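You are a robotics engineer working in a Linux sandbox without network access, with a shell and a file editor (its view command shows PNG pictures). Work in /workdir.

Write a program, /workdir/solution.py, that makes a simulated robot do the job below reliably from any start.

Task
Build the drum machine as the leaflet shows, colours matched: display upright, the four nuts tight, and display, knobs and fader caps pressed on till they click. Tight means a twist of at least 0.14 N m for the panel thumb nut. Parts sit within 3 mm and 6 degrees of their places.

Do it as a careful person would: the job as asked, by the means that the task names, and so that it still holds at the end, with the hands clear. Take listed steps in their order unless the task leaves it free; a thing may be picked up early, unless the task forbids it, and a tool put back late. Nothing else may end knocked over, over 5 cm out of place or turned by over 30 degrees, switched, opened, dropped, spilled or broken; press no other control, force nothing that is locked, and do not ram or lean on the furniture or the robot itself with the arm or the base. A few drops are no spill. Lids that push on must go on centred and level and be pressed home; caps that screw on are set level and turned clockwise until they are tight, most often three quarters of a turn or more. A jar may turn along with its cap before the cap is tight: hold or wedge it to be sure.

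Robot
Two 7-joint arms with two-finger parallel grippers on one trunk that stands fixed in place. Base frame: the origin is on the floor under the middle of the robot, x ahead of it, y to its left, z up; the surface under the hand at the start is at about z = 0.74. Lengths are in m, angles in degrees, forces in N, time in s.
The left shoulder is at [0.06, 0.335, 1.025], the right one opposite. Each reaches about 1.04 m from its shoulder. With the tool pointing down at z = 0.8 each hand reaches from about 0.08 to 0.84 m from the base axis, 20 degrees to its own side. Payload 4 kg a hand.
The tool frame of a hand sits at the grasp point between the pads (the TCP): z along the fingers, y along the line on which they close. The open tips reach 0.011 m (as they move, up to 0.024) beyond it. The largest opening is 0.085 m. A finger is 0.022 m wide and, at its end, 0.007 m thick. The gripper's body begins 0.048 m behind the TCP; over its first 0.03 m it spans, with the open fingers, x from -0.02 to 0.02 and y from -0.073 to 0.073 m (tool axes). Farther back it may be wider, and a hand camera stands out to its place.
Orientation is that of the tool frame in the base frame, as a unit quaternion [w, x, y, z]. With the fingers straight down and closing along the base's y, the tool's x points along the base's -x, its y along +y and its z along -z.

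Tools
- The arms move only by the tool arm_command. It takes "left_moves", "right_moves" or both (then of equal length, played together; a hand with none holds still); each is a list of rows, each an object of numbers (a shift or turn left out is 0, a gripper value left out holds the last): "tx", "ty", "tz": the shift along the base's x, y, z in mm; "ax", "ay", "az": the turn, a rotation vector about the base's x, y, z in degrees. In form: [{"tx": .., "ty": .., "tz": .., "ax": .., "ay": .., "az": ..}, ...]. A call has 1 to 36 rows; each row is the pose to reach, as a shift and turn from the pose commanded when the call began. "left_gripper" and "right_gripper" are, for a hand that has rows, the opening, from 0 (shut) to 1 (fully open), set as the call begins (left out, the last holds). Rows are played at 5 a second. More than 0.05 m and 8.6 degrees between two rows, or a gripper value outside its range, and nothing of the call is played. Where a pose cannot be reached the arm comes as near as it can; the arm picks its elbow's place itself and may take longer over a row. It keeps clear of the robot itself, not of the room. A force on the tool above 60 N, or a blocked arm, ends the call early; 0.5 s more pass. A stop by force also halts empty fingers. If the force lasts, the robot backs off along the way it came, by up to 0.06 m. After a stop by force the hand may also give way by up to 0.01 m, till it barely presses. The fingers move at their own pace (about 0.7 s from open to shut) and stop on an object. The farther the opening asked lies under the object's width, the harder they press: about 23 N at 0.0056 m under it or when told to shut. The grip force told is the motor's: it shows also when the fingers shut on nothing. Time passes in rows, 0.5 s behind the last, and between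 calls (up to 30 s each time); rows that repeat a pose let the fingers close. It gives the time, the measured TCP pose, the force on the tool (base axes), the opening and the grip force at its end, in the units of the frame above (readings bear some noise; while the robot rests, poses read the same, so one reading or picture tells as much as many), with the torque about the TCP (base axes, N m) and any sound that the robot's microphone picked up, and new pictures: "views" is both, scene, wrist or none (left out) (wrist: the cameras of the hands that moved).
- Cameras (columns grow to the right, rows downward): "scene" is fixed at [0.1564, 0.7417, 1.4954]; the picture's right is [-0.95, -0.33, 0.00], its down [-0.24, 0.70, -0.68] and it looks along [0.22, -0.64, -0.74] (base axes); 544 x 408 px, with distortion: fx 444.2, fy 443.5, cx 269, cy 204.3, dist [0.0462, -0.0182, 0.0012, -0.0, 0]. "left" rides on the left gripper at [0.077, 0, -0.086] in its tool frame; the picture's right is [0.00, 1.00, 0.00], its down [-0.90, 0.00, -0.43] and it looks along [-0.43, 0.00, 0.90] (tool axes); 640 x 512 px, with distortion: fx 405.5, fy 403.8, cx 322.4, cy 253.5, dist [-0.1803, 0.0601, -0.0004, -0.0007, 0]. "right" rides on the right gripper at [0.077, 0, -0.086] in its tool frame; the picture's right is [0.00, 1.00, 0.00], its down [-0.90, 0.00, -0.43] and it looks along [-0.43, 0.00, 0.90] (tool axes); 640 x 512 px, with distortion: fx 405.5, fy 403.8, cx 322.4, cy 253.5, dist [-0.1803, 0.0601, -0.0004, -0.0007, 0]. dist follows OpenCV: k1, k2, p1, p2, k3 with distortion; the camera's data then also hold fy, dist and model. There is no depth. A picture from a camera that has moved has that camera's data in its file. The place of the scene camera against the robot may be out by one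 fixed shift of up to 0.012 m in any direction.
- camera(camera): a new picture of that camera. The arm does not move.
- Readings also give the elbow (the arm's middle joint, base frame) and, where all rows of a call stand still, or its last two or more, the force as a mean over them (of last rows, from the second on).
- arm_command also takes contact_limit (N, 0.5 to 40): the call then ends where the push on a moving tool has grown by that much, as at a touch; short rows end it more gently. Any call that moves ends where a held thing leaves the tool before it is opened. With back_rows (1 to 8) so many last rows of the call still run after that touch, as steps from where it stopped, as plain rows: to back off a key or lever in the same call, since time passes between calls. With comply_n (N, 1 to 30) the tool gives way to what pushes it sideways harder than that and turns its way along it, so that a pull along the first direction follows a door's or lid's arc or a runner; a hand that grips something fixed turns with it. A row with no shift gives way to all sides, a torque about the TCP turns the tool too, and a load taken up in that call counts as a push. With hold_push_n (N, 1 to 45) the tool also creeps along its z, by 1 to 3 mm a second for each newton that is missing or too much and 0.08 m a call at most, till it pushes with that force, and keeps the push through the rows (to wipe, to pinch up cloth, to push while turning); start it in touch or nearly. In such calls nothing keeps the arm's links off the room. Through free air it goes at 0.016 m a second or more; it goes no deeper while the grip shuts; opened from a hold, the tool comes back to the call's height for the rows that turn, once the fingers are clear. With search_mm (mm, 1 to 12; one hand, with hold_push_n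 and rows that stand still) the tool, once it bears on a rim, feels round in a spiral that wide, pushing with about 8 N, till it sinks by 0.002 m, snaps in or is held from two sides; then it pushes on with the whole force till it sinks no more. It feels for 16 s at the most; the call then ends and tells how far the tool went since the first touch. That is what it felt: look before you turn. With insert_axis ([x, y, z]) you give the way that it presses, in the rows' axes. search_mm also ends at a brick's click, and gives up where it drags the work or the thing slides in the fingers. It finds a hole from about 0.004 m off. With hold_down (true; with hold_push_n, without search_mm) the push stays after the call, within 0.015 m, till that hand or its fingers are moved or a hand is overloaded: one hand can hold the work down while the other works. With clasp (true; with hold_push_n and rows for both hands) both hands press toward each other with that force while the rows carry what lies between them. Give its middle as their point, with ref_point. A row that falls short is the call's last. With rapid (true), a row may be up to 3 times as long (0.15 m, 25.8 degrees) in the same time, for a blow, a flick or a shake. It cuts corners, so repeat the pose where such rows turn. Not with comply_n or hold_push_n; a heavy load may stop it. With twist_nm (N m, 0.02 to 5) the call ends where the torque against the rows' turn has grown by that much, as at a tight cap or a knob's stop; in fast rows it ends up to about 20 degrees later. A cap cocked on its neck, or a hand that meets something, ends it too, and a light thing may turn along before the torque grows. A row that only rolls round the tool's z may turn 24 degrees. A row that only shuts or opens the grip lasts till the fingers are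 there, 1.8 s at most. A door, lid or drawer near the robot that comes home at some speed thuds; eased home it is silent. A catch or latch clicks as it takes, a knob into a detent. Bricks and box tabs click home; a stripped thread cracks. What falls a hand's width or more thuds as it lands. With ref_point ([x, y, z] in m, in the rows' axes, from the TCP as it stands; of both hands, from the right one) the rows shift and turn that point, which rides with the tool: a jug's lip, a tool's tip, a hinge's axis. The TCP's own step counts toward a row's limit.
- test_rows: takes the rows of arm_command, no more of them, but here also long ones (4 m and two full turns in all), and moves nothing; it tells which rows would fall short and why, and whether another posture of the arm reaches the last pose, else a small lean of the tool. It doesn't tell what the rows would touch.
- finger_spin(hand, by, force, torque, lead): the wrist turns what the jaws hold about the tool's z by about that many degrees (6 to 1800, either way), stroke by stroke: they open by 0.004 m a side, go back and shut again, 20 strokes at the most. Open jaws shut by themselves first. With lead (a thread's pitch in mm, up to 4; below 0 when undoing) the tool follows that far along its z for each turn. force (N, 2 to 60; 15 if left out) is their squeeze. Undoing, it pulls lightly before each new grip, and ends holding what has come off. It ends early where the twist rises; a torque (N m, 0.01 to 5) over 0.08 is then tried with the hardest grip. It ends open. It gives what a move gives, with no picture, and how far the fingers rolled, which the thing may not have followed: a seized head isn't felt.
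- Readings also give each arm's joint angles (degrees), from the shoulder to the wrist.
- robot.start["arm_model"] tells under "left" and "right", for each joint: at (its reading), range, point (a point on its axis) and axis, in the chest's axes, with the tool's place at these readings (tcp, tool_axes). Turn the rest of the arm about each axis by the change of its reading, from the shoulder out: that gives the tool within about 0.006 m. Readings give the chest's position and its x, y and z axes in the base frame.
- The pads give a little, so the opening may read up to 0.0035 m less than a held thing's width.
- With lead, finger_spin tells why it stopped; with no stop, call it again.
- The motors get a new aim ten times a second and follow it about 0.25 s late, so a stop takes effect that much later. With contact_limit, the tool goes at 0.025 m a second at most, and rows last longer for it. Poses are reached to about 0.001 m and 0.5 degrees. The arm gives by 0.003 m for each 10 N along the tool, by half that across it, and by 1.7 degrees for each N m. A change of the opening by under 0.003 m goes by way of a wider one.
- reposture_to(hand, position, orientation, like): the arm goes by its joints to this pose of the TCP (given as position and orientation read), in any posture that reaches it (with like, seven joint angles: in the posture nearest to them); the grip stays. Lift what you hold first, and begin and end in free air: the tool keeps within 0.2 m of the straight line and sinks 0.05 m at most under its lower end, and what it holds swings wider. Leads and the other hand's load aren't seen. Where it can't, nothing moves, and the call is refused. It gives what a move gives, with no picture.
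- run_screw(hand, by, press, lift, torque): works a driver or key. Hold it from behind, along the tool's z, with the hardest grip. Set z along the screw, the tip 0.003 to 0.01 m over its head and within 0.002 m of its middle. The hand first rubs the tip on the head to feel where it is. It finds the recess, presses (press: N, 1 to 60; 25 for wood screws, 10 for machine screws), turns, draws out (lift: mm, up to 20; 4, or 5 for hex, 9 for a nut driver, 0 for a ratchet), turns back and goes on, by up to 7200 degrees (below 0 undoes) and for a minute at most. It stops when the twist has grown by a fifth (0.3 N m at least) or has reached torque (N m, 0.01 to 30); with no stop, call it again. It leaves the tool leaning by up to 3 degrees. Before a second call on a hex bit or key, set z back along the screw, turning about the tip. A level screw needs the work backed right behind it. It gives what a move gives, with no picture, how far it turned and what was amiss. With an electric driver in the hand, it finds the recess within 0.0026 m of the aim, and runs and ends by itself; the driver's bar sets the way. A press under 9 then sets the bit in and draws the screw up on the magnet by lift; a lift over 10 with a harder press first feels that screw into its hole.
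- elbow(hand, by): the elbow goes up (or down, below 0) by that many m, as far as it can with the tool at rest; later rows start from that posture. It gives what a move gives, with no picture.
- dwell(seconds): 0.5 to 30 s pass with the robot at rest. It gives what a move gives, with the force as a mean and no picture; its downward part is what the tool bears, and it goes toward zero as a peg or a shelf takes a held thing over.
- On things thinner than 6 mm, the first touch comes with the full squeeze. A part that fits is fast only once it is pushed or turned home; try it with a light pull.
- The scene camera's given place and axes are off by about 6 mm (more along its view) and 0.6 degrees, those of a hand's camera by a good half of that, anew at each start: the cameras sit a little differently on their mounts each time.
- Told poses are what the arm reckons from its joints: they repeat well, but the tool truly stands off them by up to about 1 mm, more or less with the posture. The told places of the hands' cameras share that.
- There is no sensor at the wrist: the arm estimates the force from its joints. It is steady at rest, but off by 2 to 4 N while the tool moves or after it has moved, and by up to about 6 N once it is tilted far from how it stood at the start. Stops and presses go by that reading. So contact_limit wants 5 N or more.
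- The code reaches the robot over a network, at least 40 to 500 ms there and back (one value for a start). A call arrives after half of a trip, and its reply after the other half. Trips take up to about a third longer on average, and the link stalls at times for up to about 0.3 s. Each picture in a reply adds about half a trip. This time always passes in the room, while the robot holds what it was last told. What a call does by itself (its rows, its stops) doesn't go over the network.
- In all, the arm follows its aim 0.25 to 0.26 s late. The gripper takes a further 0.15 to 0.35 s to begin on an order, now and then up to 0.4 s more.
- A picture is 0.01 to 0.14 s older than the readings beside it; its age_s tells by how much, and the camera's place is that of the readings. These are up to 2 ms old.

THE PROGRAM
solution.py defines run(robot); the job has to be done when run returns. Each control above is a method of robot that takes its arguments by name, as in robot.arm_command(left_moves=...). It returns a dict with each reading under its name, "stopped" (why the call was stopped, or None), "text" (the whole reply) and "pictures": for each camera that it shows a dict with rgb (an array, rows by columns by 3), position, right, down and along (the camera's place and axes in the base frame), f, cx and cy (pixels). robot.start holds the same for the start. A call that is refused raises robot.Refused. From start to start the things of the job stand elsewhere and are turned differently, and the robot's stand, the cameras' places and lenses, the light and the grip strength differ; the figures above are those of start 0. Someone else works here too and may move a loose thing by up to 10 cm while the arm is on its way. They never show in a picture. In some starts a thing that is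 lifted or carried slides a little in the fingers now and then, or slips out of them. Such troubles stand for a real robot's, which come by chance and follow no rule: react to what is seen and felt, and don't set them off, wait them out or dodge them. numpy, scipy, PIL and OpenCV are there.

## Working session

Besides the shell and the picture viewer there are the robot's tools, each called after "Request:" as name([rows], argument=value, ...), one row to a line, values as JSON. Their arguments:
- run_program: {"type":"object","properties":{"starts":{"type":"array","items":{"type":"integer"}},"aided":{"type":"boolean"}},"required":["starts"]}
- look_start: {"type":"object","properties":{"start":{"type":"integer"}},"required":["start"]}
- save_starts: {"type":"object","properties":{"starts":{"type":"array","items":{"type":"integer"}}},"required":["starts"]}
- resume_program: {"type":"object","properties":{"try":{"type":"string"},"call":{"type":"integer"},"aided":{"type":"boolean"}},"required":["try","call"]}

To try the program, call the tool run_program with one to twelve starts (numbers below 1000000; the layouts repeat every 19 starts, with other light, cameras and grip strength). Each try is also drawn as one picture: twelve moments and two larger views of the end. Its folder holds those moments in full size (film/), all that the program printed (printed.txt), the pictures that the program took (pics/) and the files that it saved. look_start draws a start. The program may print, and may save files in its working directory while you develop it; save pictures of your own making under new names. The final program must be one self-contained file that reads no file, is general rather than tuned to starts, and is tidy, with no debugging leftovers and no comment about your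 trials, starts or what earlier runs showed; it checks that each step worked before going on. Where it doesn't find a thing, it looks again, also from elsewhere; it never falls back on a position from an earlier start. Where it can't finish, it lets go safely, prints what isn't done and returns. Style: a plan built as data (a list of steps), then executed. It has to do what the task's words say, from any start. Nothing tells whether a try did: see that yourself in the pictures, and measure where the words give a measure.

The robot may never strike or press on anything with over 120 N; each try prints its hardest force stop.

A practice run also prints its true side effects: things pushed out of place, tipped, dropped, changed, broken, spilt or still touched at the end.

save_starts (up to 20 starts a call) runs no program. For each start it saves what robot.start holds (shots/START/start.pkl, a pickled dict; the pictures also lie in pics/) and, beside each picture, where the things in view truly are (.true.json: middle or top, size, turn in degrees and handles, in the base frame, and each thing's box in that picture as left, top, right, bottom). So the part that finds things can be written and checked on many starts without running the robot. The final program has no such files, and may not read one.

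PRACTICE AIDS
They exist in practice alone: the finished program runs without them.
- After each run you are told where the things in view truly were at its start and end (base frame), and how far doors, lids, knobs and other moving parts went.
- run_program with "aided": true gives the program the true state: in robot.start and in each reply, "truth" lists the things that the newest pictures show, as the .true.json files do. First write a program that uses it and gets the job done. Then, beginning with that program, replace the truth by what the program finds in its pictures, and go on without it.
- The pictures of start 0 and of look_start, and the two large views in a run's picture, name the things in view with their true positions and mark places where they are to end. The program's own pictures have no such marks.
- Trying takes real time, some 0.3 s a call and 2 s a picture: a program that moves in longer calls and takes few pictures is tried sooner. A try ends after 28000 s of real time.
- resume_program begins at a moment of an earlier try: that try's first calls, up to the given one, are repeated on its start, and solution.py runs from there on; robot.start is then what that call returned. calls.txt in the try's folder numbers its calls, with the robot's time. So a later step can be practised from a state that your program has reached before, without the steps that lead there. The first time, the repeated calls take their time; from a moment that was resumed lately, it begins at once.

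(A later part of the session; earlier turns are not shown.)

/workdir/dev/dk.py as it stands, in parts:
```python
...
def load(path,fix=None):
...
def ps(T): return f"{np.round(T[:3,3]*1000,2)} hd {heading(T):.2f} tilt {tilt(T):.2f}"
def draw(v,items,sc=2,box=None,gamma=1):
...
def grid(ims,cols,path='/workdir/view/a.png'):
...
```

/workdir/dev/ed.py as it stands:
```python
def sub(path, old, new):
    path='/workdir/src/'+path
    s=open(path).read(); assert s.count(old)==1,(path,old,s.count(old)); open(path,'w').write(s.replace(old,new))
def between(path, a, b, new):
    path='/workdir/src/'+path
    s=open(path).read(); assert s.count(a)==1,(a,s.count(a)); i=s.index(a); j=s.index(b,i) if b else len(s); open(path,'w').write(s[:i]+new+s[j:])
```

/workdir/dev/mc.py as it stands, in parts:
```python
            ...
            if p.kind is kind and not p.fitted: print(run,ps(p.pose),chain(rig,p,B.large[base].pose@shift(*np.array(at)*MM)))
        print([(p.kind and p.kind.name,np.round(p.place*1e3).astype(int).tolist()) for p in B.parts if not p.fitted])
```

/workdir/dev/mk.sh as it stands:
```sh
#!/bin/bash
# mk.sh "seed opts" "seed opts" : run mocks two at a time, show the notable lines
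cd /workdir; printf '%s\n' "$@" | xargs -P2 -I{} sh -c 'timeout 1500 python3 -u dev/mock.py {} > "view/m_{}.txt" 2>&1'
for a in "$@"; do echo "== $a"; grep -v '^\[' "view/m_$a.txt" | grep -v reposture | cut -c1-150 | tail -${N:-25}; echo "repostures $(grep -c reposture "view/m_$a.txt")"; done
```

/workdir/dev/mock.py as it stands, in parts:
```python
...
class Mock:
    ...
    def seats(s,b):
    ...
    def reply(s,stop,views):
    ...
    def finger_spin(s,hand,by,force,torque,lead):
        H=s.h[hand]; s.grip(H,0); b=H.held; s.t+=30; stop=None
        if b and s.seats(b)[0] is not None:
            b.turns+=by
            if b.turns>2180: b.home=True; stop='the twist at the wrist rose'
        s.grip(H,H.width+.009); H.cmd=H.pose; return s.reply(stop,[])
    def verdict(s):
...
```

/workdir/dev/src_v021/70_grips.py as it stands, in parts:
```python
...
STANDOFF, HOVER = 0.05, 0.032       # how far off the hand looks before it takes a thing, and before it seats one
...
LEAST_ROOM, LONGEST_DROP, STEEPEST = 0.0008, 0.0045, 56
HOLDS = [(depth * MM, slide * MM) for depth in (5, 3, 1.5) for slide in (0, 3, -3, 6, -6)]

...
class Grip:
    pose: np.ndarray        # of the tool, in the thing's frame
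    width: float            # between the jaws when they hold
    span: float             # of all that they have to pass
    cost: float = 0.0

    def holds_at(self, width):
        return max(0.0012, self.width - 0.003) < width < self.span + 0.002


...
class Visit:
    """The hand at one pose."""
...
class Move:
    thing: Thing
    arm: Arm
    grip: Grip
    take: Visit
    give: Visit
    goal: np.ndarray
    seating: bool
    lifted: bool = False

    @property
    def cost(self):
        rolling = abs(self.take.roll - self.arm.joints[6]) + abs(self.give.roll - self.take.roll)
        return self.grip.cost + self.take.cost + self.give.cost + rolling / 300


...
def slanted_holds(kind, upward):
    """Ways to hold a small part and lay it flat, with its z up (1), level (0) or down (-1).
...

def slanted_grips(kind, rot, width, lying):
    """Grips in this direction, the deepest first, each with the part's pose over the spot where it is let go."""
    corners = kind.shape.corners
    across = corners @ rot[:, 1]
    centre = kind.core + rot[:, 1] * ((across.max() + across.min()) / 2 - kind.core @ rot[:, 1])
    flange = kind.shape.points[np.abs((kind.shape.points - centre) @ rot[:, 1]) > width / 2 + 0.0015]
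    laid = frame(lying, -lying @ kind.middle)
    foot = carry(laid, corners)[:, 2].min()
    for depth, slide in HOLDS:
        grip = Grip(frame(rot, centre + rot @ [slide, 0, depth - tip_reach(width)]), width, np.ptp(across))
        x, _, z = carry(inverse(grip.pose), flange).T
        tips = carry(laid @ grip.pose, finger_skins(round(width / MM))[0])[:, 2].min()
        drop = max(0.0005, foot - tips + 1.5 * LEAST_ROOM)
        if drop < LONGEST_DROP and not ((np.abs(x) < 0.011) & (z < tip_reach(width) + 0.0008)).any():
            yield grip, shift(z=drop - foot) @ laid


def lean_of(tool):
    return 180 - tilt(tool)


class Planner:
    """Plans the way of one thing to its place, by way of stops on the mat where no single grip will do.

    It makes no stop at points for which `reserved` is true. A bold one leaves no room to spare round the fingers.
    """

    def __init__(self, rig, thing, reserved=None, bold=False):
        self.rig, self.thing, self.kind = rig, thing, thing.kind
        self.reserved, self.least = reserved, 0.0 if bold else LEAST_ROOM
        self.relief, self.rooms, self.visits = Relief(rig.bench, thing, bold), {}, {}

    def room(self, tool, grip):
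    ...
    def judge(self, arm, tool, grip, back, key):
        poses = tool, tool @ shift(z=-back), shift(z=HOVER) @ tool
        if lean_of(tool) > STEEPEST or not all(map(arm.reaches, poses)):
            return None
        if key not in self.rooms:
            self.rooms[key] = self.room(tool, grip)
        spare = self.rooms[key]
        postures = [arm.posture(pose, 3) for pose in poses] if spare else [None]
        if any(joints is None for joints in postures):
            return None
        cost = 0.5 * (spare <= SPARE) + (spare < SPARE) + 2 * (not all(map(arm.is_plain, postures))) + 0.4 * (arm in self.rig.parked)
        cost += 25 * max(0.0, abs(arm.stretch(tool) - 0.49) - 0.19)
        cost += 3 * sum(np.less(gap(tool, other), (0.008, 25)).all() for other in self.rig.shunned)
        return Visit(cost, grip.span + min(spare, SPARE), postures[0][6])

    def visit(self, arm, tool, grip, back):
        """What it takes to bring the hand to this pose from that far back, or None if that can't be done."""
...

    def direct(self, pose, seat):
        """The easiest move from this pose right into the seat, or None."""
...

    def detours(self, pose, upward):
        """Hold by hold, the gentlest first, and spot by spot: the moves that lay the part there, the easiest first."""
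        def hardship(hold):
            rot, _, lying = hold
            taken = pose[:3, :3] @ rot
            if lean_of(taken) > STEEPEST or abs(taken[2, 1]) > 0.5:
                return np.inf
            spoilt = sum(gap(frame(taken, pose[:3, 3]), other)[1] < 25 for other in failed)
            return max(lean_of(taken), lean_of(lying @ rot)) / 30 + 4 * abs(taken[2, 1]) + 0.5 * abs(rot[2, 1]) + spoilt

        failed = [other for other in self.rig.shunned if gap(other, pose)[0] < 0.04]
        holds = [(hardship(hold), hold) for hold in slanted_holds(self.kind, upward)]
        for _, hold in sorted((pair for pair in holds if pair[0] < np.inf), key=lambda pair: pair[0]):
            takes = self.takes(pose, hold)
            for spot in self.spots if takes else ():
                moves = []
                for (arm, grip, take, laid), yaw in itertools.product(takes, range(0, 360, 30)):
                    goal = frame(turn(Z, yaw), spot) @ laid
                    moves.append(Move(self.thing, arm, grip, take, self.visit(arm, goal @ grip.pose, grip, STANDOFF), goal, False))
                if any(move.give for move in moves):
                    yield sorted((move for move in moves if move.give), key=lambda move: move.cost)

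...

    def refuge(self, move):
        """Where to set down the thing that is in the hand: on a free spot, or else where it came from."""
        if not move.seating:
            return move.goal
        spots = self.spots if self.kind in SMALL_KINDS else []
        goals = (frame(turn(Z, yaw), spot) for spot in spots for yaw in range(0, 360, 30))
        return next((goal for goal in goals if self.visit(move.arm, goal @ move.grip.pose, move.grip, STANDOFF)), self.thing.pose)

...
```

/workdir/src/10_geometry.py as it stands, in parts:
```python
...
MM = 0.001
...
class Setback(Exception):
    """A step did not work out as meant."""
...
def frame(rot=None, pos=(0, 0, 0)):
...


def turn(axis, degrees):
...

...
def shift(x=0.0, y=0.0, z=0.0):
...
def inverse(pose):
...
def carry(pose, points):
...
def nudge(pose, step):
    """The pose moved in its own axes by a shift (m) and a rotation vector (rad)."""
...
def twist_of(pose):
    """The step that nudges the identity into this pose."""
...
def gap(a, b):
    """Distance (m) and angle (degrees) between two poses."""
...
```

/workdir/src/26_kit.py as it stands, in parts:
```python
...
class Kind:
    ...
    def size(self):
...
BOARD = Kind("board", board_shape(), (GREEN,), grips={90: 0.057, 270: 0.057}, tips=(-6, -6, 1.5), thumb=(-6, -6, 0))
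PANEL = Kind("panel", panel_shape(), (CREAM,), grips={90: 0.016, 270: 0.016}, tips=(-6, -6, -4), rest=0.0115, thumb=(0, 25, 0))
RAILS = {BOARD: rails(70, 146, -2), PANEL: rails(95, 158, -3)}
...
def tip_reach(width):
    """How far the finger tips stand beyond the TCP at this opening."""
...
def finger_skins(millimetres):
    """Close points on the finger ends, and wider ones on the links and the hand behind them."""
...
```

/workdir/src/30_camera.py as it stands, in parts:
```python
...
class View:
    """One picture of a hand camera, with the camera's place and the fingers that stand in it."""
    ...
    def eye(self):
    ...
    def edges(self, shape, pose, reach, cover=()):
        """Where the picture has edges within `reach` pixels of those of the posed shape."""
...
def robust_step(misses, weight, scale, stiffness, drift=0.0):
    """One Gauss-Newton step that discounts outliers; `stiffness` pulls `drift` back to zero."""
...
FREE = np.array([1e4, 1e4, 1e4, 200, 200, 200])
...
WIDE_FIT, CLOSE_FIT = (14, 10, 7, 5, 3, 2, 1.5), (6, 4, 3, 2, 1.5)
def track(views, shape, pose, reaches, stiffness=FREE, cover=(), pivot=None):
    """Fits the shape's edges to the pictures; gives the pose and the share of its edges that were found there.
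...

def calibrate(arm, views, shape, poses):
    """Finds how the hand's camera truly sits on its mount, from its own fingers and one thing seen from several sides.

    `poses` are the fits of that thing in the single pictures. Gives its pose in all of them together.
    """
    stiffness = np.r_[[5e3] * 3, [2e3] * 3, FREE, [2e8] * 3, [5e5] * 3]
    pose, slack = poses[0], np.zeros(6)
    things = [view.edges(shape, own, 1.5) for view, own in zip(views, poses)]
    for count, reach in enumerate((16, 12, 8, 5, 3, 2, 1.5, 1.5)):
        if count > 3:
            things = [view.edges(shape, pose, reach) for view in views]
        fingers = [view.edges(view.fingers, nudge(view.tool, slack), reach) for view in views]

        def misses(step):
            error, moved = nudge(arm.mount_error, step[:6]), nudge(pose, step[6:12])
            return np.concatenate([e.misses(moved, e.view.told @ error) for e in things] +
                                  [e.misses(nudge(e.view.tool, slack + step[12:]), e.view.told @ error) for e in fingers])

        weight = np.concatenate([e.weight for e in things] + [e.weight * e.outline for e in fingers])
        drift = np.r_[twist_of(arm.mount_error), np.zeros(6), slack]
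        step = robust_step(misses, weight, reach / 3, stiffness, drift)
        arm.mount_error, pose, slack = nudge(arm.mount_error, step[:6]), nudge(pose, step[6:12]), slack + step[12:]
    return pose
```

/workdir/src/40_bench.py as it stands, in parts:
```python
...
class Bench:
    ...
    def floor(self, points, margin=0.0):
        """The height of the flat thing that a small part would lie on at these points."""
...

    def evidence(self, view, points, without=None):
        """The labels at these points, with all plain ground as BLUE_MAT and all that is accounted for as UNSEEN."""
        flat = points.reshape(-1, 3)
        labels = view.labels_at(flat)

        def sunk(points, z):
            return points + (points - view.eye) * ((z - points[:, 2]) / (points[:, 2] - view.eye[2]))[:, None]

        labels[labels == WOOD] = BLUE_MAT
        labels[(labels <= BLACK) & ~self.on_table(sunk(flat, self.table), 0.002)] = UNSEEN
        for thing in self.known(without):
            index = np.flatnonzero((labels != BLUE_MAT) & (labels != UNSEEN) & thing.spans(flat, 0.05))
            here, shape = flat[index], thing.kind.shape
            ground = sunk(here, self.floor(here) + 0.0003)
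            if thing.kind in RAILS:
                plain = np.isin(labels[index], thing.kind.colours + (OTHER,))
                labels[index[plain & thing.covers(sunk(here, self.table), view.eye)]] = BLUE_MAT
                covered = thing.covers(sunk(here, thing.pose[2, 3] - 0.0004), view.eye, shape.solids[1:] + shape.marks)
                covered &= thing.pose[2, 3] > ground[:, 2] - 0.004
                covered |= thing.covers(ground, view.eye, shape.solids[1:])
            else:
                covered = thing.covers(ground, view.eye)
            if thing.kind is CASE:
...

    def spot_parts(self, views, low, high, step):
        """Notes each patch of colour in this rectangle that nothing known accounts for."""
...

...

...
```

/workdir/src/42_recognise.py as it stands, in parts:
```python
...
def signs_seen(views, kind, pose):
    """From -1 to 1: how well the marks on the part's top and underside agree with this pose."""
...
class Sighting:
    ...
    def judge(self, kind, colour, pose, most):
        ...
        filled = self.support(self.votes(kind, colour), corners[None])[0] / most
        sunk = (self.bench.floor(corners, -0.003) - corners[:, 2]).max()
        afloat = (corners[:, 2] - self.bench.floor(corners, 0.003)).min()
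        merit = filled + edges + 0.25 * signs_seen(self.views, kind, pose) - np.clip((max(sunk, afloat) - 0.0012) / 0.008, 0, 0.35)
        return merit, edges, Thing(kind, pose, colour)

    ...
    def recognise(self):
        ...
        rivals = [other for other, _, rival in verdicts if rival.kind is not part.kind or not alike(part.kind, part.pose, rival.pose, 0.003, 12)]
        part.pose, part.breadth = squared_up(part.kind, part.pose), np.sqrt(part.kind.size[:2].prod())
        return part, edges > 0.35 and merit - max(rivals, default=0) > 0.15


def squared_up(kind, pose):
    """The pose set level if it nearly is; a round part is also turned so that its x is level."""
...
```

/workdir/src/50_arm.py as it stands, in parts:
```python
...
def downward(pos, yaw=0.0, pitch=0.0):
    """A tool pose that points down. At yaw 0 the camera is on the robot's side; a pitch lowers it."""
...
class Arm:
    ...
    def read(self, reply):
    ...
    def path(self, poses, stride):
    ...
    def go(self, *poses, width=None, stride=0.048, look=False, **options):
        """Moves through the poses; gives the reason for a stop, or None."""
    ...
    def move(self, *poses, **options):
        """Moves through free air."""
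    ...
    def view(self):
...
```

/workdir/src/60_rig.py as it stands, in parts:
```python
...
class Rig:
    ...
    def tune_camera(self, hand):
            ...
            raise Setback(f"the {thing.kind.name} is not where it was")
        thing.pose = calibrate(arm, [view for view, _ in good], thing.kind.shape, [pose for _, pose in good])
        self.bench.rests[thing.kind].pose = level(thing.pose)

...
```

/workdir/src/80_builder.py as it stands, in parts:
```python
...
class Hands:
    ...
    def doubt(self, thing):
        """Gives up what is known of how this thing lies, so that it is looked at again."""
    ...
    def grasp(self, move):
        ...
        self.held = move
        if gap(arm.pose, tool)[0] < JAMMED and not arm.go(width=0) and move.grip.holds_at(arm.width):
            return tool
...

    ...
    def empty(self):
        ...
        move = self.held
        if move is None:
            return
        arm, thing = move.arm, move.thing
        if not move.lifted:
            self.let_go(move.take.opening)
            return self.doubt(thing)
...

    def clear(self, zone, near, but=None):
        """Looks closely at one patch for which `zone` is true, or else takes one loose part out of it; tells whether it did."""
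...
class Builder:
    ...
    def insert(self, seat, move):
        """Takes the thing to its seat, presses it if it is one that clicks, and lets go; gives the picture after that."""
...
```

```bash
cd /workdir/dev; python3 - <<'E'
from ed import *
sub('70_grips.py','''    cost: float = 0.0

    def holds_at(self, width):
        return max(0.0012, self.width - 0.003) < width < self.span + 0.002
''','''    cost: float = 0.0
''')
sub('70_grips.py','''    lifted: bool = False

''','''    lifted: bool = False

    def holds_at(self, width):
        least = max(0.0012, self.grip.width - 0.003) if self.seating else 0.008
        return least < width < self.grip.span + 0.002

''')
sub('80_builder.py','move.grip.holds_at(arm.width)','move.holds_at(arm.width)')
between('70_grips.py','def slanted_grips(','def lean_of(','''def rough_holds(kind, pose):
    """Ways to hold a small part from above however it lies, across each of its narrowest widths."""
    lying, found = pose[:3, :3], []
    for lean in (0, 15, -15, 30, -30, 45, -45):
        rots = [lying.T @ downward(np.zeros(3), yaw, lean)[:3, :3] for yaw in range(0, 360, 15)]
        widths = [np.ptp(kind.shape.corners @ rot[:, 1]) for rot in rots]
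        found += [(rot, width, lying) for rot, width in zip(rots, widths) if width < min(widths) + 0.009]
    return sorted(found, key=lambda hold: round(hold[1], 3))


def slanted_grips(kind, rot, width, lying):
    """Grips in this direction, the deepest first, each with the part's pose over the spot where it is let go.

    The fingers keep off a flange, or else take a good length of it.
    """
    corners = kind.shape.corners
    across = corners @ rot[:, 1]
    centre = kind.core + rot[:, 1] * ((across.max() + across.min()) / 2 - kind.core @ rot[:, 1])
    flange = kind.shape.points[np.abs((kind.shape.points - centre) @ rot[:, 1]) > width / 2 + 0.0015]
    laid = frame(lying, -lying @ kind.middle)
    foot = carry(laid, corners)[:, 2].min()
    for depth, slide in HOLDS:
        grip = Grip(frame(rot, centre + rot @ [slide, 0, depth - tip_reach(width)]), width, np.ptp(across))
        x, _, z = carry(inverse(grip.pose), flange).T
        inside = np.minimum(0.011 - np.abs(x), tip_reach(width) - z)
        tips = carry(laid @ grip.pose, finger_skins(round(width / MM))[0])[:, 2].min()
        drop = max(0.0005, foot - tips + 1.5 * LEAST_ROOM)
        if drop < LONGEST_DROP and ((inside < -0.0008).all() or (inside > 0.001).mean() > 0.3):
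            yield grip, shift(z=drop - foot) @ laid


''')
sub('70_grips.py','for depth in (5, 3, 1.5)','for depth in (5, 3, 1.5, -1)')
between('70_grips.py','    def detours(self','    def refuge(','''    def detours(self, pose, holds):
        """Hold by hold, the gentlest first, and spot by spot: the moves that lay the part there, the easiest first."""
        def hardship(hold):
            rot, _, lying = hold
            taken = pose[:3, :3] @ rot
            if lean_of(taken) > STEEPEST or abs(taken[2, 1]) > 0.5:
                return np.inf
            spoilt = sum(gap(frame(taken, pose[:3, 3]), other)[1] < 25 for other in failed)
            return round(max(lean_of(taken), lean_of(lying @ rot)) / 30 + 4 * abs(taken[2, 1]) + 0.5 * abs(rot[2, 1]) + spoilt, 2)

        failed = [other for other in self.rig.shunned if gap(other, pose)[0] < 0.04]
        rated = [(hardship(hold), hold) for hold in holds]
        for _, hold in sorted((pair for pair in rated if pair[0] < np.inf), key=lambda pair: pair[0]):
            takes = self.takes(pose, hold)
            for spot in self.spots if takes else ():
                moves = []
                for (arm, grip, take, laid), yaw in itertools.product(takes, range(0, 360, 30)):
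                    goal = frame(turn(Z, yaw), spot) @ laid
                    moves.append(Move(self.thing, arm, grip, take, self.visit(arm, goal @ grip.pose, grip, STANDOFF), goal, False))
                if any(move.give for move in moves):
                    yield sorted((move for move in moves if move.give), key=lambda move: move.cost)

    def landed(self, move):
        """The part's pose once it has been let go over the mat."""
        return shift(z=self.rig.bench.mat.pose[2, 3] - carry(move.goal, self.kind.shape.corners)[:, 2].min()) @ move.goal

    def righting(self, pose, seat):
        """A move that stands the part upright, at a spot from which it can go right into the seat; or None."""
        choices = itertools.islice(self.detours(pose, slanted_holds(self.kind, 1)), 12)
        return next((moves[0] for moves in choices if self.direct(self.landed(moves[0]), seat)), None)

    def tipping(self, pose, seat):
        """A move that lays the part on its side, turned so that it is easy to stand upright from there; or None."""
        for moves in itertools.islice(self.detours(pose, slanted_holds(self.kind, 0)), 8):
            pairs = [(move, self.righting(self.landed(move), seat)) for move in moves]
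            if any(second for _, second in pairs):
                return min((pair for pair in pairs if pair[1]), key=lambda pair: pair[0].cost + 2 * pair[1].cost)[0]
        return None

    def removal(self):
        """A move that takes the part to a free spot, as nearly as it lies as may be; or None."""
        pose = self.thing.pose
        ways = [slanted_holds(self.kind, upward) for upward in sorted((1, 0, -1), key=lambda upward: abs(upward - pose[2, 2]))]
        return next((moves[0] for holds in [*ways, rough_holds(self.kind, pose)] for moves in self.detours(pose, holds)), None)

''')
sub('70_grips.py','''        cost += 3 * sum(np.less(gap(tool, other), (0.008, 25)).all() for other in self.rig.shunned)
        return Visit(cost,''','''        return Visit(cost + 3 * failures,''')
sub('70_grips.py','''        if lean_of(tool) > STEEPEST or not all(map(arm.reaches, poses)):
            return None
''','''        if lean_of(tool) > STEEPEST or not all(map(arm.reaches, poses)):
            return None
        failures = sum(np.less(gap(tool, other), (0.008, 25)).all() for other in self.rig.shunned)
        if failures > 1 and not self.bold:
            return None
''')
sub('70_grips.py','''        self.reserved, self.least = reserved, 0.0 if bold else LEAST_ROOM''','''        self.reserved, self.bold, self.least = reserved, bold, 0.0 if bold else LEAST_ROOM''')
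sub('70_grips.py','''A bold one leaves no room to spare round the fingers.''','''A bold one leaves no room to spare round the fingers,
    and tries again what has failed.''')
sub('80_builder.py','''        if move is None:
            self.hands.doubt(thing)
            raise Setback(f"there is no way''','''        if move is None:
            for arm in self.rig.arms:
                arm.barred.clear()
            self.hands.doubt(thing)
            raise Setback(f"there is no way''')
# settle on the floor
sub('42_recognise.py','''        part.pose, part.breadth = squared_up(part.kind, part.pose), np.sqrt(part.kind.size[:2].prod())
''','''        pose = squared_up(part.kind, part.pose)
        part.pose = shift(z=np.clip(self.bench.sunk(carry(pose, part.kind.shape.corners)), 0, 0.002)) @ pose
        part.breadth = np.sqrt(part.kind.size[:2].prod())
''')
sub('42_recognise.py','''        sunk = (self.bench.floor(corners, -0.003) - corners[:, 2]).max()
        afloat = (corners[:, 2] - self.bench.floor(corners, 0.003)).min()
        merit = filled + edges + 0.25 * signs_seen(self.views, kind, pose) - np.clip((max(sunk, afloat) - 0.0012) / 0.008, 0, 0.35)
''','''        off = max(self.bench.sunk(corners), -self.bench.sunk(corners, 0.003))
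        merit = filled + edges + 0.25 * signs_seen(self.views, kind, pose) - np.clip((off - 0.0012) / 0.008, 0, 0.35)
''')
sub('40_bench.py','''    def evidence(self''','''    def sunk(self, points, margin=-0.003):
        """How far the deepest of these points lies under the floor."""
        return (self.floor(points, margin) - points[:, 2]).max()

    def evidence(self''')
s=open('/workdir/src/40_bench.py').read()
i=s.index('    def evidence'); j=s.index('    def spot_parts')
open('/workdir/src/40_bench.py','w').write(s[:i]+s[i:j].replace('sunk(','beyond(')+s[j:])
# calibration prior
between('30_camera.py','def calibrate(',None,'''def calibrate(arm, views, shape, poses, height):
    """Finds how the hand's camera truly sits on its mount, from its own fingers and one thing seen from several sides.

    `poses` are the fits of that thing in the single pictures; it lies at about this height. Gives its pose in all of them together.
    """
    stiffness = np.r_[[5e3] * 3, [2e3] * 3, FREE + [0, 0, ZS, 0, 0, 0], [2e8] * 3, [5e5] * 3]
    pose, slack = poses[0], np.zeros(6)
    things = [view.edges(shape, own, 1.5) for view, own in zip(views, poses)]
    for count, reach in enumerate((16, 12, 8, 5, 3, 2, 1.5, 1.5)):
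        if count > 3:
            things = [view.edges(shape, pose, reach) for view in views]
        fingers = [view.edges(view.fingers, nudge(view.tool, slack), reach) for view in views]

        def misses(step):
            error, moved = nudge(arm.mount_error, step[:6]), nudge(pose, step[6:12])
            return np.concatenate([e.misses(moved, e.view.told @ error) for e in things] +
                                  [e.misses(nudge(e.view.tool, slack + step[12:]), e.view.told @ error) for e in fingers])

        weight = np.concatenate([e.weight for e in things] + [e.weight * e.outline for e in fingers])
        drift = np.r_[twist_of(arm.mount_error), Z * (pose[2, 3] - height), np.zeros(3), slack]
        step = robust_step(misses, weight, reach / 3, stiffness, drift)
        arm.mount_error, pose, slack = nudge(arm.mount_error, step[:6]), nudge(pose, step[6:12]), slack + step[12:]
    return pose
''')
E
cat > t_cal2.py <<'E'
from replay import *
import dk
for run in sys.argv[1:]:
    for g in pickle.load(open(f'cal_{run}.pkl','rb')):
        out=[]
        for zs in (0,1e8,3e8,1e9):
            dk.ZS=zs
            arm=types.SimpleNamespace(mount=g['mount'],mount_error=np.eye(4),cast=g['cast'],width=.0853,name=g['hand'])
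            V=[View(dict(rgb=rgb,f=K[0,0],fy=K[1,1],cx=K[0,2],cy=K[1,2],dist=d,right=T[:3,0],down=T[:3,1],along=T[:3,2],position=T[:3,3]),arm) for rgb,K,d,T in g['views']]
            k=BOARD if g['kind']=='board' else PANEL; h=.7627 if k is BOARD else .7637
            T=calibrate(arm,V,k.shape,g['poses'],h)
            sc=np.mean([track([v],v.fingers,v.tool,(1.5,),np.full(6,1e12))[1] for v in V]); s2=track(V,k.shape,T,(1.5,))[1]
            out.append(f"{(T[2,3]-h)*1e3:+.1f} {np.round(twist_of(arm.mount_error)[:3]*1e3,1).tolist()} {sc:.2f}/{s2:.2f}")
        print(run,g['hand'][0],' | '.join(out),flush=True)
E
ls ../runs | grep -E '^02[01]' | xargs -n4 -P2 python3 t_cal2.py | sort
```

```text
020_start0 l +0.8 [1.9, -2.4, 1.1] 0.30/0.77 | +0.5 [2.0, -2.4, 1.4] 0.33/0.77 | +0.2 [2.0, -2.5, 1.6] 0.32/0.76 | +0.1 [1.8, -2.7, 1.7] 0.30/0.75
020_start0 r +0.6 [-0.9, 1.4, 0.8] 0.21/0.92 | +0.3 [-1.0, 1.3, 1.0] 0.20/0.91 | +0.2 [-1.2, 1.2, 1.2] 0.21/0.90 | +0.1 [-1.3, 1.2, 1.2] 0.21/0.90
020_start10 l -0.1 [2.4, 1.0, 4.1] 0.31/0.76 | -0.1 [2.4, 1.0, 4.0] 0.31/0.76 | -0.0 [2.4, 1.0, 4.0] 0.30/0.76 | -0.0 [2.4, 1.0, 4.0] 0.30/0.76
020_start10 r -0.4 [-2.4, -1.0, 2.1] 0.30/0.91 | -0.2 [-2.4, -1.0, 2.0] 0.27/0.91 | -0.1 [-2.4, -1.0, 1.9] 0.26/0.91 | -0.1 [-2.3, -0.9, 1.8] 0.25/0.91
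020_start3 l -0.0 [2.0, 2.0, -1.1] 0.19/0.66 | -0.0 [1.9, 2.0, -1.1] 0.19/0.66 | -0.0 [1.9, 2.0, -1.1] 0.19/0.66 | -0.0 [1.9, 2.0, -1.1] 0.19/0.66
020_start3 r -0.4 [0.5, -0.2, -3.6] 0.31/0.92 | -0.3 [0.6, -0.1, -3.7] 0.32/0.92 | -0.1 [0.5, -0.1, -3.8] 0.34/0.91 | -0.1 [0.5, -0.1, -3.9] 0.35/0.91
020_start8 l +0.2 [2.8, 0.5, 3.3] 0.23/0.66 | +0.1 [2.7, 0.5, 3.4] 0.24/0.65 | +0.1 [2.7, 0.5, 3.4] 0.24/0.65 | +0.0 [2.6, 0.5, 3.5] 0.25/0.65
020_start8 r -0.5 [1.4, -1.6, -1.0] 0.19/0.92 | -0.3 [1.2, -1.6, -1.2] 0.20/0.92 | -0.1 [1.2, -1.5, -1.3] 0.21/0.92 | -0.1 [1.1, -1.5, -1.4] 0.22/0.91
021_start22 l +0.5 [-2.3, -1.3, 0.6] 0.46/0.77 | +0.3 [-2.3, -1.4, 0.7] 0.46/0.77 | +0.2 [-2.4, -1.4, 0.8] 0.45/0.77 | +0.1 [-2.3, -1.4, 0.9] 0.46/0.76
021_start22 r -2.0 [0.2, 1.8, -6.7] 0.38/0.80 | -0.9 [-0.7, 2.1, -7.6] 0.38/0.78 | -0.4 [-0.7, 2.4, -8.0] 0.36/0.76 | -0.1 [-0.9, 2.6, -8.3] 0.34/0.74
021_start27 l -0.3 [-0.6, -1.1, 2.5] 0.51/0.77 | -0.1 [-0.5, -1.0, 2.4] 0.52/0.77 | -0.1 [-0.5, -1.0, 2.3] 0.52/0.77 | -0.0 [-0.4, -1.0, 2.3] 0.52/0.77
021_start27 r +0.3 [-0.9, 0.0, 0.4] 0.57/0.93 | +0.1 [-0.8, -0.0, 0.5] 0.55/0.93 | +0.1 [-0.8, -0.0, 0.6] 0.53/0.93 | +0.0 [-0.7, -0.1, 0.6] 0.52/0.93
021_start34 l +0.2 [-2.6, -1.2, -4.0] 0.41/0.63 | +0.1 [-2.6, -1.2, -3.9] 0.41/0.62 | +0.1 [-2.6, -1.2, -3.9] 0.41/0.62 | +0.0 [-2.6, -1.2, -3.8] 0.41/0.62
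021_start34 r +0.3 [2.7, -1.6, -2.2] 0.47/0.91 | +0.2 [2.7, -1.6, -2.1] 0.47/0.90 | +0.1 [2.7, -1.6, -2.1] 0.47/0.90 | +0.0 [2.7, -1.6, -2.0] 0.46/0.90
021_start36 l +0.0 [0.4, 0.7, -2.2] 0.50/0.79 | +0.0 [0.4, 0.7, -2.2] 0.49/0.79 | +0.0 [0.4, 0.7, -2.2] 0.50/0.79 | +0.0 [0.4, 0.7, -2.2] 0.49/0.79
021_start36 r +0.8 [0.9, -1.2, -5.5] 0.56/0.93 | +0.5 [0.8, -1.2, -5.3] 0.60/0.92 | +0.2 [0.6, -1.3, -5.1] 0.59/0.91 | +0.1 [0.6, -1.3, -5.0] 0.57/0.90
```

```bash
cd /workdir/dev; cat > /tmp/t.py <<'E'
import sys; sys.path.insert(0,'/workdir/dev')
from replay import *
import dk
for run,i in (('021_start22',0),('021_start36',0),('021_start34',0)):
    g=pickle.load(open(f'cal_{run}.pkl','rb'))[i]; dk.ZS=0
    arm=types.SimpleNamespace(mount=g['mount'],mount_error=np.eye(4),cast=g['cast'],width=.0853,name=g['hand'])
    V=[View(dict(rgb=rgb,f=K[0,0],fy=K[1,1],cx=K[0,2],cy=K[1,2],dist=d,right=T[:3,0],down=T[:3,1],along=T[:3,2],position=T[:3,3]),arm) for rgb,K,d,T in g['views']]
    T=calibrate(arm,V,PANEL.shape,g['poses'],.7637); print(run,ps(T),V[0].lens.diagonal(),V[0].dist)
    for v in V:
        P,s=track([v],PANEL.shape,T,CLOSE_FIT); F,sf=track([v],v.fingers,v.tool,(3,2,1.5))
        print('   ',f'{s:.2f}',ps(inverse(T)@P),'| fingers',f'{sf:.2f}',ps(inverse(v.tool)@F))
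    if run=='021_start22': grid([draw(v,[(PANEL.shape,T),(v.fingers,v.tool)],sc=1) for v in V],3)
E
python3 /tmp/t.py
```

```text
021_start22 [ 596.63 -299.    761.69] hd -89.85 tilt 0.07 [405.5 403.8   1. ] [-0.1803  0.0601 -0.0004 -0.0007  0.    ]
    0.88 [-0.17  0.06 -0.21] hd -0.02 tilt 0.18 | fingers 0.43 [-0.09  0.1   0.33] hd -0.40 tilt 0.74
    0.88 [ 0.35  0.06 -0.12] hd -0.02 tilt 0.14 | fingers 0.40 [-0.19  0.24  0.8 ] hd 0.32 tilt 0.83
    0.89 [-0.33 -0.06  0.13] hd 0.05 tilt 0.13 | fingers 0.48 [0.09 0.21 0.19] hd 0.24 tilt 0.25
    0.85 [ 0.15 -0.04  0.12] hd -0.01 tilt 0.01 | fingers 0.56 [-0.07  0.11  0.1 ] hd -0.12 tilt 0.46
    0.85 [ 0.12  0.03 -0.18] hd -0.02 tilt 0.09 | fingers 0.50 [-0.25  0.16  0.67] hd 0.12 tilt 1.28
021_start36 [ 547.41 -199.36  764.48] hd -90.12 tilt 0.04 [405.5 403.8   1. ] [-0.1803  0.0601 -0.0004 -0.0007  0.    ]
    0.97 [-0.03 -0.13  0.02] hd 0.05 tilt 0.05 | fingers 0.58 [ 0.05  0.07 -0.32] hd 0.17 tilt 0.07
    0.95 [-0.03 -0.03  0.19] hd -0.03 tilt 0.06 | fingers 0.49 [-0.1   0.05 -0.3 ] hd 0.16 tilt 0.32
    0.94 [ 0.11  0.03 -0.17] hd 0.00 tilt 0.03 | fingers 0.64 [ 0.01  0.09 -0.34] hd 0.22 tilt 0.13
    0.96 [-0.06  0.09 -0.14] hd -0.01 tilt 0.05 | fingers 0.67 [-0.02  0.08 -0.36] hd 0.10 tilt 0.20
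    0.97 [-0.08  0.    0.05] hd 0.03 tilt 0.08 | fingers 0.66 [ 0.03  0.09 -0.27] hd 0.16 tilt 0.04
021_start34 [ 546.08 -200.42  763.98] hd -89.60 tilt 0.14 [405.5 403.8   1. ] [-0.1803  0.0601 -0.0004 -0.0007  0.    ]
    0.93 [ 0.18 -0.07 -0.22] hd -0.01 tilt 0.14 | fingers 0.52 [ 0.01  0.05 -0.11] hd -0.34 tilt 0.39
    0.96 [-0.05  0.17  0.36] hd -0.02 tilt 0.10 | fingers 0.41 [-0.24  0.01 -0.14] hd -0.41 tilt 0.81
    0.95 [-0.11 -0.    0.03] hd 0.01 tilt 0.11 | fingers 0.60 [-0.01  0.09 -0.11] hd -0.09 tilt 0.27
    0.95 [-0.07  0.05 -0.18] hd 0.03 tilt 0.04 | fingers 0.60 [-0.12  0.03 -0.17] hd -0.38 tilt 0.67
    0.93 [-0.13 -0.1  -0.22] hd 0.00 tilt 0.10 | fingers 0.58 [0.03 0.03 0.02] hd -0.21 tilt 0.13
```

View /workdir/view/a.png

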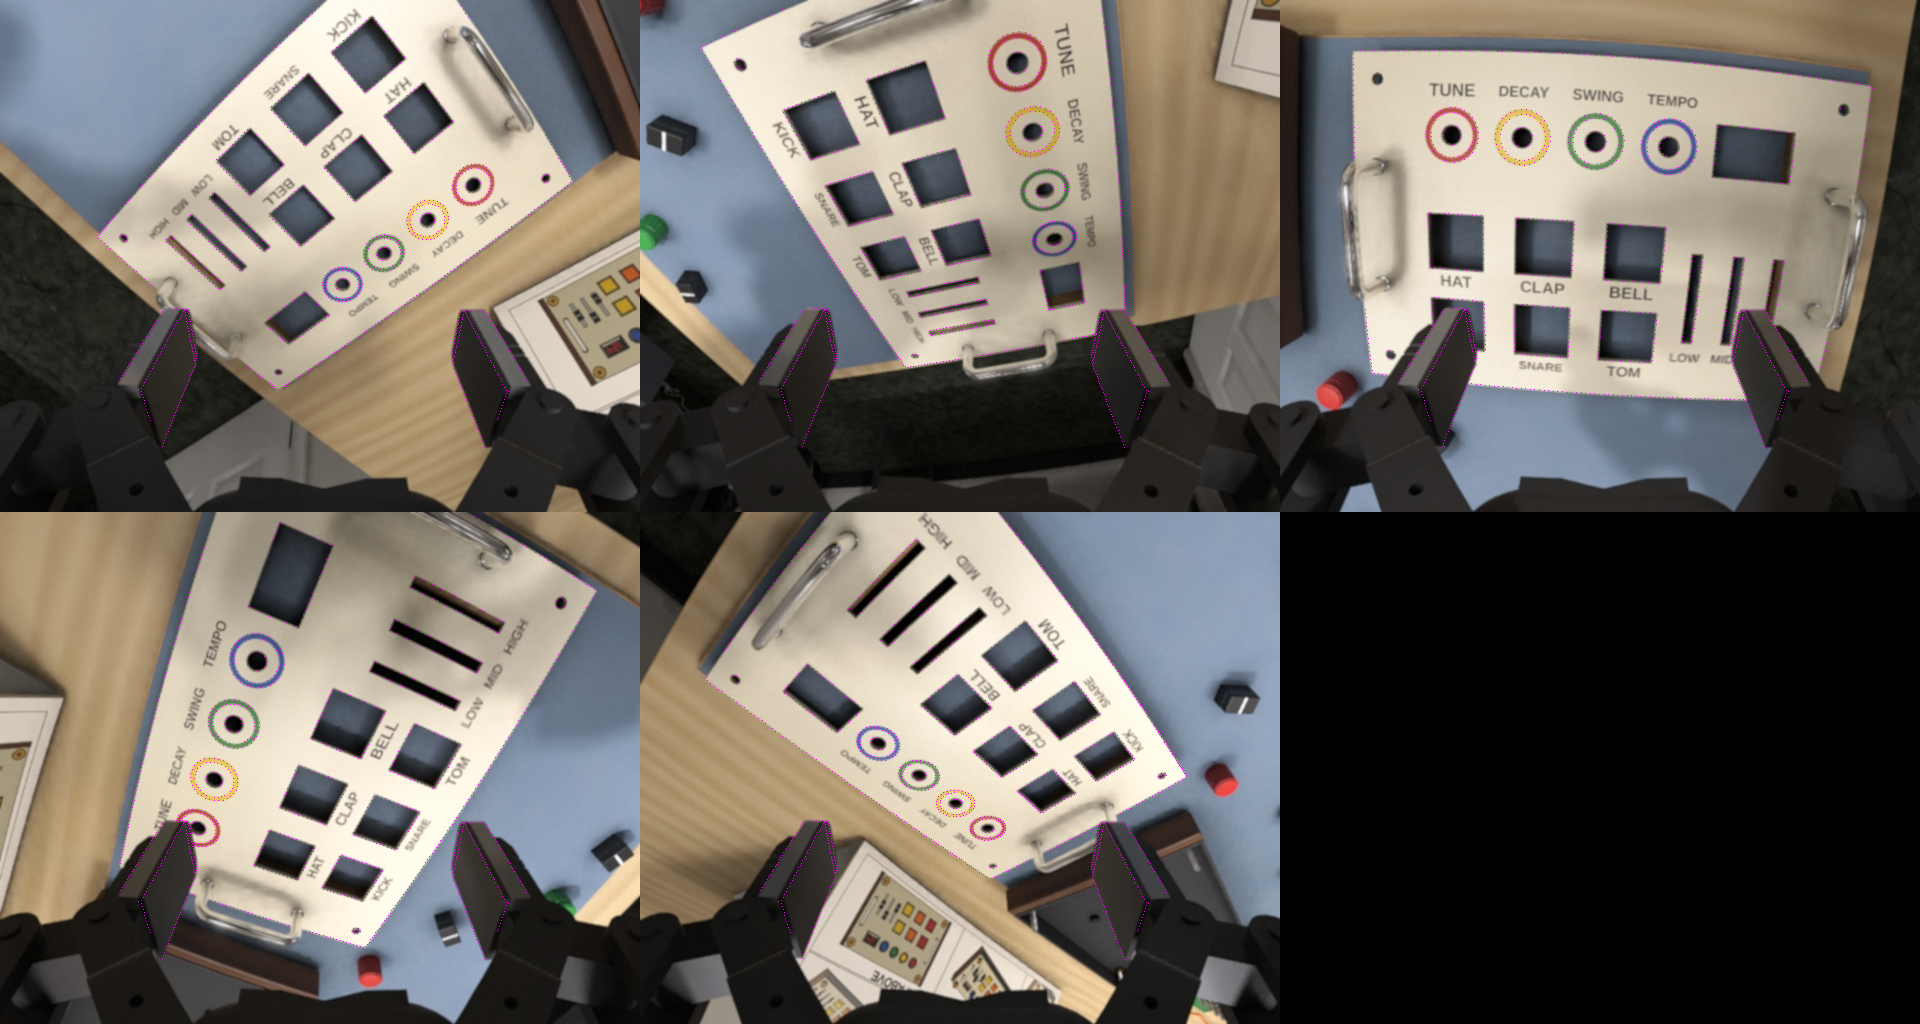

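```bash
cd /workdir/dev; cat > /tmp/t.py <<'E'
import sys; sys.path.insert(0,'/workdir/dev')
from replay import *
import dk
for run in sys.argv[1:]:
  for g in pickle.load(open(f'cal_{run}.pkl','rb')):
    dk.ZS=0
    arm=types.SimpleNamespace(mount=g['mount'],mount_error=np.eye(4),cast=g['cast'],width=.0853,name=g['hand'])
    V=[View(dict(rgb=rgb,f=K[0,0],fy=K[1,1],cx=K[0,2],cy=K[1,2],dist=d,right=T[:3,0],down=T[:3,1],along=T[:3,2],position=T[:3,3]),arm) for rgb,K,d,T in g['views']]
    k=BOARD if g['kind']=='board' else PANEL; h=.7627 if k is BOARD else .7637
    T=calibrate(arm,V,k.shape,g['poses'],h); z0=T[2,3]-h
    # lens from single-view free poses
    K0,d0=V[0].lens.copy(),V[0].dist.copy(); P=[track([v],k.shape,T,CLOSE_FIT) for v in V]; s0=np.mean([s for _,s in P]); P=[p for p,_ in P]; L=np.zeros(4)
    def setlens(L):
        for v in V: v.lens=K0*[[1+L[0],1,1],[1,1+L[0],1],[1,1,1]]+[[0,0,L[2]*400],[0,0,L[3]*400],[0,0,0]]; v.dist=d0+[L[1],0,0,0,0]
    for reach in (2,1.5,1.5):
        E=[v.edges(k.shape,p,reach) for v,p in zip(V,P)]
        def mis(x):
            setlens(L+x[:4]); return np.concatenate([e.misses(nudge(p,x[4+6*i:10+6*i])) for i,(e,p) in enumerate(zip(E,P))])
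        x=robust_step(mis,np.concatenate([e.weight for e in E]),reach/3,np.r_[[10]*4,np.tile(FREE,len(V))]); L+=x[:4]; setlens(L); P=[nudge(p,x[4+6*i:10+6*i]) for i,p in enumerate(P)]
    s1=np.mean([track([v],k.shape,p,(1.5,))[1] for v,p in zip(V,P)])
    print(run,g['hand'][0],f'told f {K0[0,0]} c {K0[0,2]},{K0[1,2]} z {z0*1e3:+.1f} df {L[0]*100:+.2f}% dk1 {L[1]:+.4f} dc {np.round(L[2:]*400,1)} s {s0:.3f}->{s1:.3f}',flush=True)
E
ls ../runs | grep -E '^02[01]' | xargs -n4 -P2 python3 /tmp/t.py | sort
```

```text
020_start0 l told f 405.5 c 322.4,253.5 z +0.8 df -0.89% dk1 -0.0004 dc [-1.1 -3.7] s 0.807->0.811
020_start0 r told f 405.5 c 322.4,253.5 z +0.6 df +0.69% dk1 +0.0003 dc [-0.4  2. ] s 0.958->0.960
020_start10 l told f 405.5 c 322.4,253.5 z -0.1 df -0.78% dk1 +0.0006 dc [-0.7 -3.2] s 0.817->0.819
020_start10 r told f 405.5 c 322.4,253.5 z -0.4 df +0.50% dk1 -0.0002 dc [-0.5  1.4] s 0.959->0.960
020_start3 l told f 405.5 c 322.4,253.5 z -0.0 df -1.16% dk1 -0.0014 dc [-1.1 -2.9] s 0.682->0.687
020_start3 r told f 405.5 c 322.4,253.5 z -0.4 df +0.37% dk1 +0.0001 dc [-0.5  0.7] s 0.961->0.961
020_start8 l told f 405.5 c 322.4,253.5 z +0.2 df -0.91% dk1 -0.0019 dc [-1. -3.] s 0.741->0.746
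020_start8 r told f 405.5 c 322.4,253.5 z -0.5 df +0.62% dk1 +0.0010 dc [-0.6  1.9] s 0.955->0.957
021_start22 l told f 405.5 c 322.4,253.5 z +0.5 df -0.95% dk1 -0.0003 dc [-1.  -3.2] s 0.800->0.803
021_start22 r told f 405.5 c 322.4,253.5 z -2.0 df +1.27% dk1 +0.0006 dc [-0.4  3.5] s 0.870->0.875
021_start27 l told f 405.5 c 322.4,253.5 z -0.3 df -0.81% dk1 -0.0006 dc [-1.4 -3.2] s 0.804->0.807
021_start27 r told f 405.5 c 322.4,253.5 z +0.3 df +0.25% dk1 +0.0002 dc [-0.6  0.7] s 0.941->0.941
021_start34 l told f 405.5 c 322.4,253.5 z +0.2 df -1.46% dk1 -0.0006 dc [-1.2 -4.7] s 0.644->0.648
021_start34 r told f 405.5 c 322.4,253.5 z +0.3 df +0.74% dk1 +0.0010 dc [-0.5  2.1] s 0.943->0.946
021_start36 l told f 405.5 c 322.4,253.5 z +0.0 df -0.67% dk1 -0.0011 dc [-1.3 -3.1] s 0.805->0.807
021_start36 r told f 405.5 c 322.4,253.5 z +0.8 df +0.34% dk1 +0.0002 dc [-0.4  0.8] s 0.957->0.958
```

```bash
cd /workdir/dev; python3 - <<'E'
from ed import *
sub('30_camera.py','FREE + [0, 0, ZS, 0, 0, 0]','FREE + [0, 0, 1e8, 0, 0, 0]')
sub('30_camera.py','''        drift = np.r_[twist_of(arm.mount_error), Z * (pose[2, 3] - height), np.zeros(3), slack]
''','''        rise = pose[2, 3] - height
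        drift = np.r_[twist_of(arm.mount_error), Z * rise * (abs(rise) < 0.004), np.zeros(3), slack]
''')
sub('60_rig.py','''        thing.pose = calibrate(arm, [view for view, _ in good], thing.kind.shape, [pose for _, pose in good])
''','''        height = self.bench.mat.pose[2, 3] - RAILS[thing.kind].shape.corners[:, 2].min()
        thing.pose = calibrate(arm, [view for view, _ in good], thing.kind.shape, [pose for _, pose in good], height)
''')
E
sed -i "s/print(\[(p.kind and p.kind.name/print([(p.kind and p.kind.name/" mc.py
(python3 mc2.py 020_start8 1 120 > /tmp/mcA.txt &  python3 mc2.py 020_start10 2 120 > /tmp/mcB.txt; wait); for f in /tmp/mcA.txt /tmp/mcB.txt; do cut -c1-6 $f | sort | uniq -c; grep FAIL $f | cut -c1-200; done
```

```text
      2 FAIL 1
      1 FAIL 5
     45 ok   1
     37 ok   2
     34 ok   3
      1 ok   4
FAIL 1 display [-67, 26, 10] t9 [562, 61, 765] t9 ['NONE(1.0s)']
FAIL 5 pad [-150, 32, 20] t57 [557, -30, 778] t57 ['l lean0>0 [457, -13, 768] t57(0.2s)', 'l lean0>0 [421, -9, 768] t57(0.1s)', 'l lean0>0 [413, -9, 768] t57(0.1s)', 'l lean0>0 [413, -9, 768] t57(0.1s
FAIL 1 display [-33, 26, 10] t8 [564, 95, 764] t8 ['NONE(1.1s)']
      1 FAIL 5
     51 ok   1
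     46 ok   2
     21 ok   3
      1 ok   4
FAIL 5 fader cap [100, 27, 31] t58 [654, -112, 804] t58 ['r lean0>0 [503, -39, 759] t58(0.1s)', 'l lean0>0 [503, -15, 759] t58(0.1s)', 'l lean0>0 [503, -7, 759] t58(0.1s)', 'l lean0>0 [503, -7, 759] t
```

```bash
cd /workdir; python3 - <<'E'
s=open('dev/mock.py').read()
s=s.replace("""        if b and s.seats(b)[0] is not None:
            b.turns+=by
            if b.turns>2180: b.home=True; stop='the twist at the wrist rose'
        s.grip(H,H.width+.009); H.cmd=H.pose; return s.reply(stop,[])""","""        if b and s.seats(b)[0] is not None:
            if b.turns+by>2180: b.home=True; stop='the twist at the wrist rose'; by=max(10,2180-b.turns)
            b.turns+=by
        s.grip(H,H.width+.009); H.cmd=H.pose; return dict(s.reply(stop,[]),**{'fingers rolled':by})""")
open('dev/mock.py','w').write(s)
E
dev/mk.sh "0 v" "3 v slip drop move big" "5 v many drop move" "6 v slip many drop weak"
```

```text
== 0 v
The drum machine is built.
time 1545.6000000000452
END t=1546 calls=396 pics=161 cpu=125 bad=[]
repostures 0
== 3 v slip drop move big
** [2105] moved fader cap
fit the blue knob: no knob of that colour is in sight
fit the blue knob: no knob of that colour is in sight
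** [2232] moved fader cap
fit the blue knob: no knob of that colour is in sight
fit the blue knob: no knob of that colour is in sight
fit the blue knob: no knob of that colour is in sight
fit the blue knob: no knob of that colour is in sight
fit the blue knob: no knob of that colour is in sight
** [2577] moved fader cap
fit the blue knob: no knob of that colour is in sight
** [2649] moved fader cap
fit the blue knob: no knob of that colour is in sight
FAILED STEP fit the blue knob
fit the left fader cap: the fader cap is not where it was
fit the left fader cap: the fader cap is not where it was
fit the left fader cap: the fader cap is not where it was
fit the left fader cap: the fader cap is not where it was
** [2737] slip fader cap
   [2742] fader cap on mat at [ 0.492 -0.178  0.776]
** [2837] moved fader cap
** [2843] moved fader cap
The drum machine is built.
time 2924.1534377555563
END t=2924 calls=787 pics=420 cpu=324 bad=['knob']
repostures 2
== 5 v many drop move
fit the display: the display is not where it was
** [1364] moved fader cap
** [1992] moved nut
fit the rear right nut: the grip did not take
** [2287] drop knob at [ 0.476 -0.024  0.784] 0
fit the yellow knob: what the hand held has slipped out
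** [2375] drop knob at [ 0.307 -0.253  0.749] 0
fit the green knob: what the hand held has slipped out
fit the left fader cap: the fader cap is not where it was
** [2462] drop fader cap at [ 0.309 -0.324  0.749] 0
fit the left fader cap: what the hand held has slipped out
** [2486] drop fader cap at [ 0.425 -0.092  0.778] 0
fit the left fader cap: what the hand held has slipped out
** [2524] drop fader cap at [ 0.4   -0.124  0.778] 53
fit the left fader cap: what the hand held has slipped out
** [2530] moved fader cap
** [2548] moved fader cap
fit the left fader cap: the grip did not take
** [2741] moved fader cap
fit the right fader cap: the fader cap is not where it was
** [2768] moved fader cap
fit the right fader cap: the fader cap is not where it was
The drum machine is built.
time 2819.0999999997834
END t=2819 calls=786 pics=455 cpu=339 bad=[]
repostures 0
== 6 v slip many drop weak
** [1443] slip nut
** [1443] drop nut at [ 0.544 -0.018  0.778] 0
fit the rear right nut: what the hand held has slipped out
** [1737] drop knob at [ 0.44  -0.083  0.749] 0
fit the yellow knob: what the hand held has slipped out
** [1765] slip knob
fit the yellow knob: the knob has slid in the fingers
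** [1770] drop knob at [0.586 0.074 0.784] 0
fit the yellow knob: what the hand held has slipped out
** [1935] drop knob at [ 0.475 -0.201  0.749] 0
fit the green knob: what the hand held has slipped out
** [2030] drop knob at [0.622 0.01  0.787] 90
fit the blue knob: what the hand held has slipped out
** [2115] drop knob at [0.536 0.015 0.784] 11
fit the blue knob: what the hand held has slipped out
** [2145] slip knob
   [2149] knob on board at [0.646 0.01  0.82 ]
   [2150] knob on board at [0.646 0.01  0.82 ]
** [2269] drop fader cap at [ 0.599 -0.023  0.778] 0
fit the middle fader cap: what the hand held has slipped out
** [2297] drop fader cap at [ 0.468 -0.027  0.749] 0
fit the middle fader cap: what the hand held has slipped out
The drum machine is built.
time 2427.333691229063
END t=2427 calls=682 pics=286 cpu=218 bad=[]
repostures 2
```

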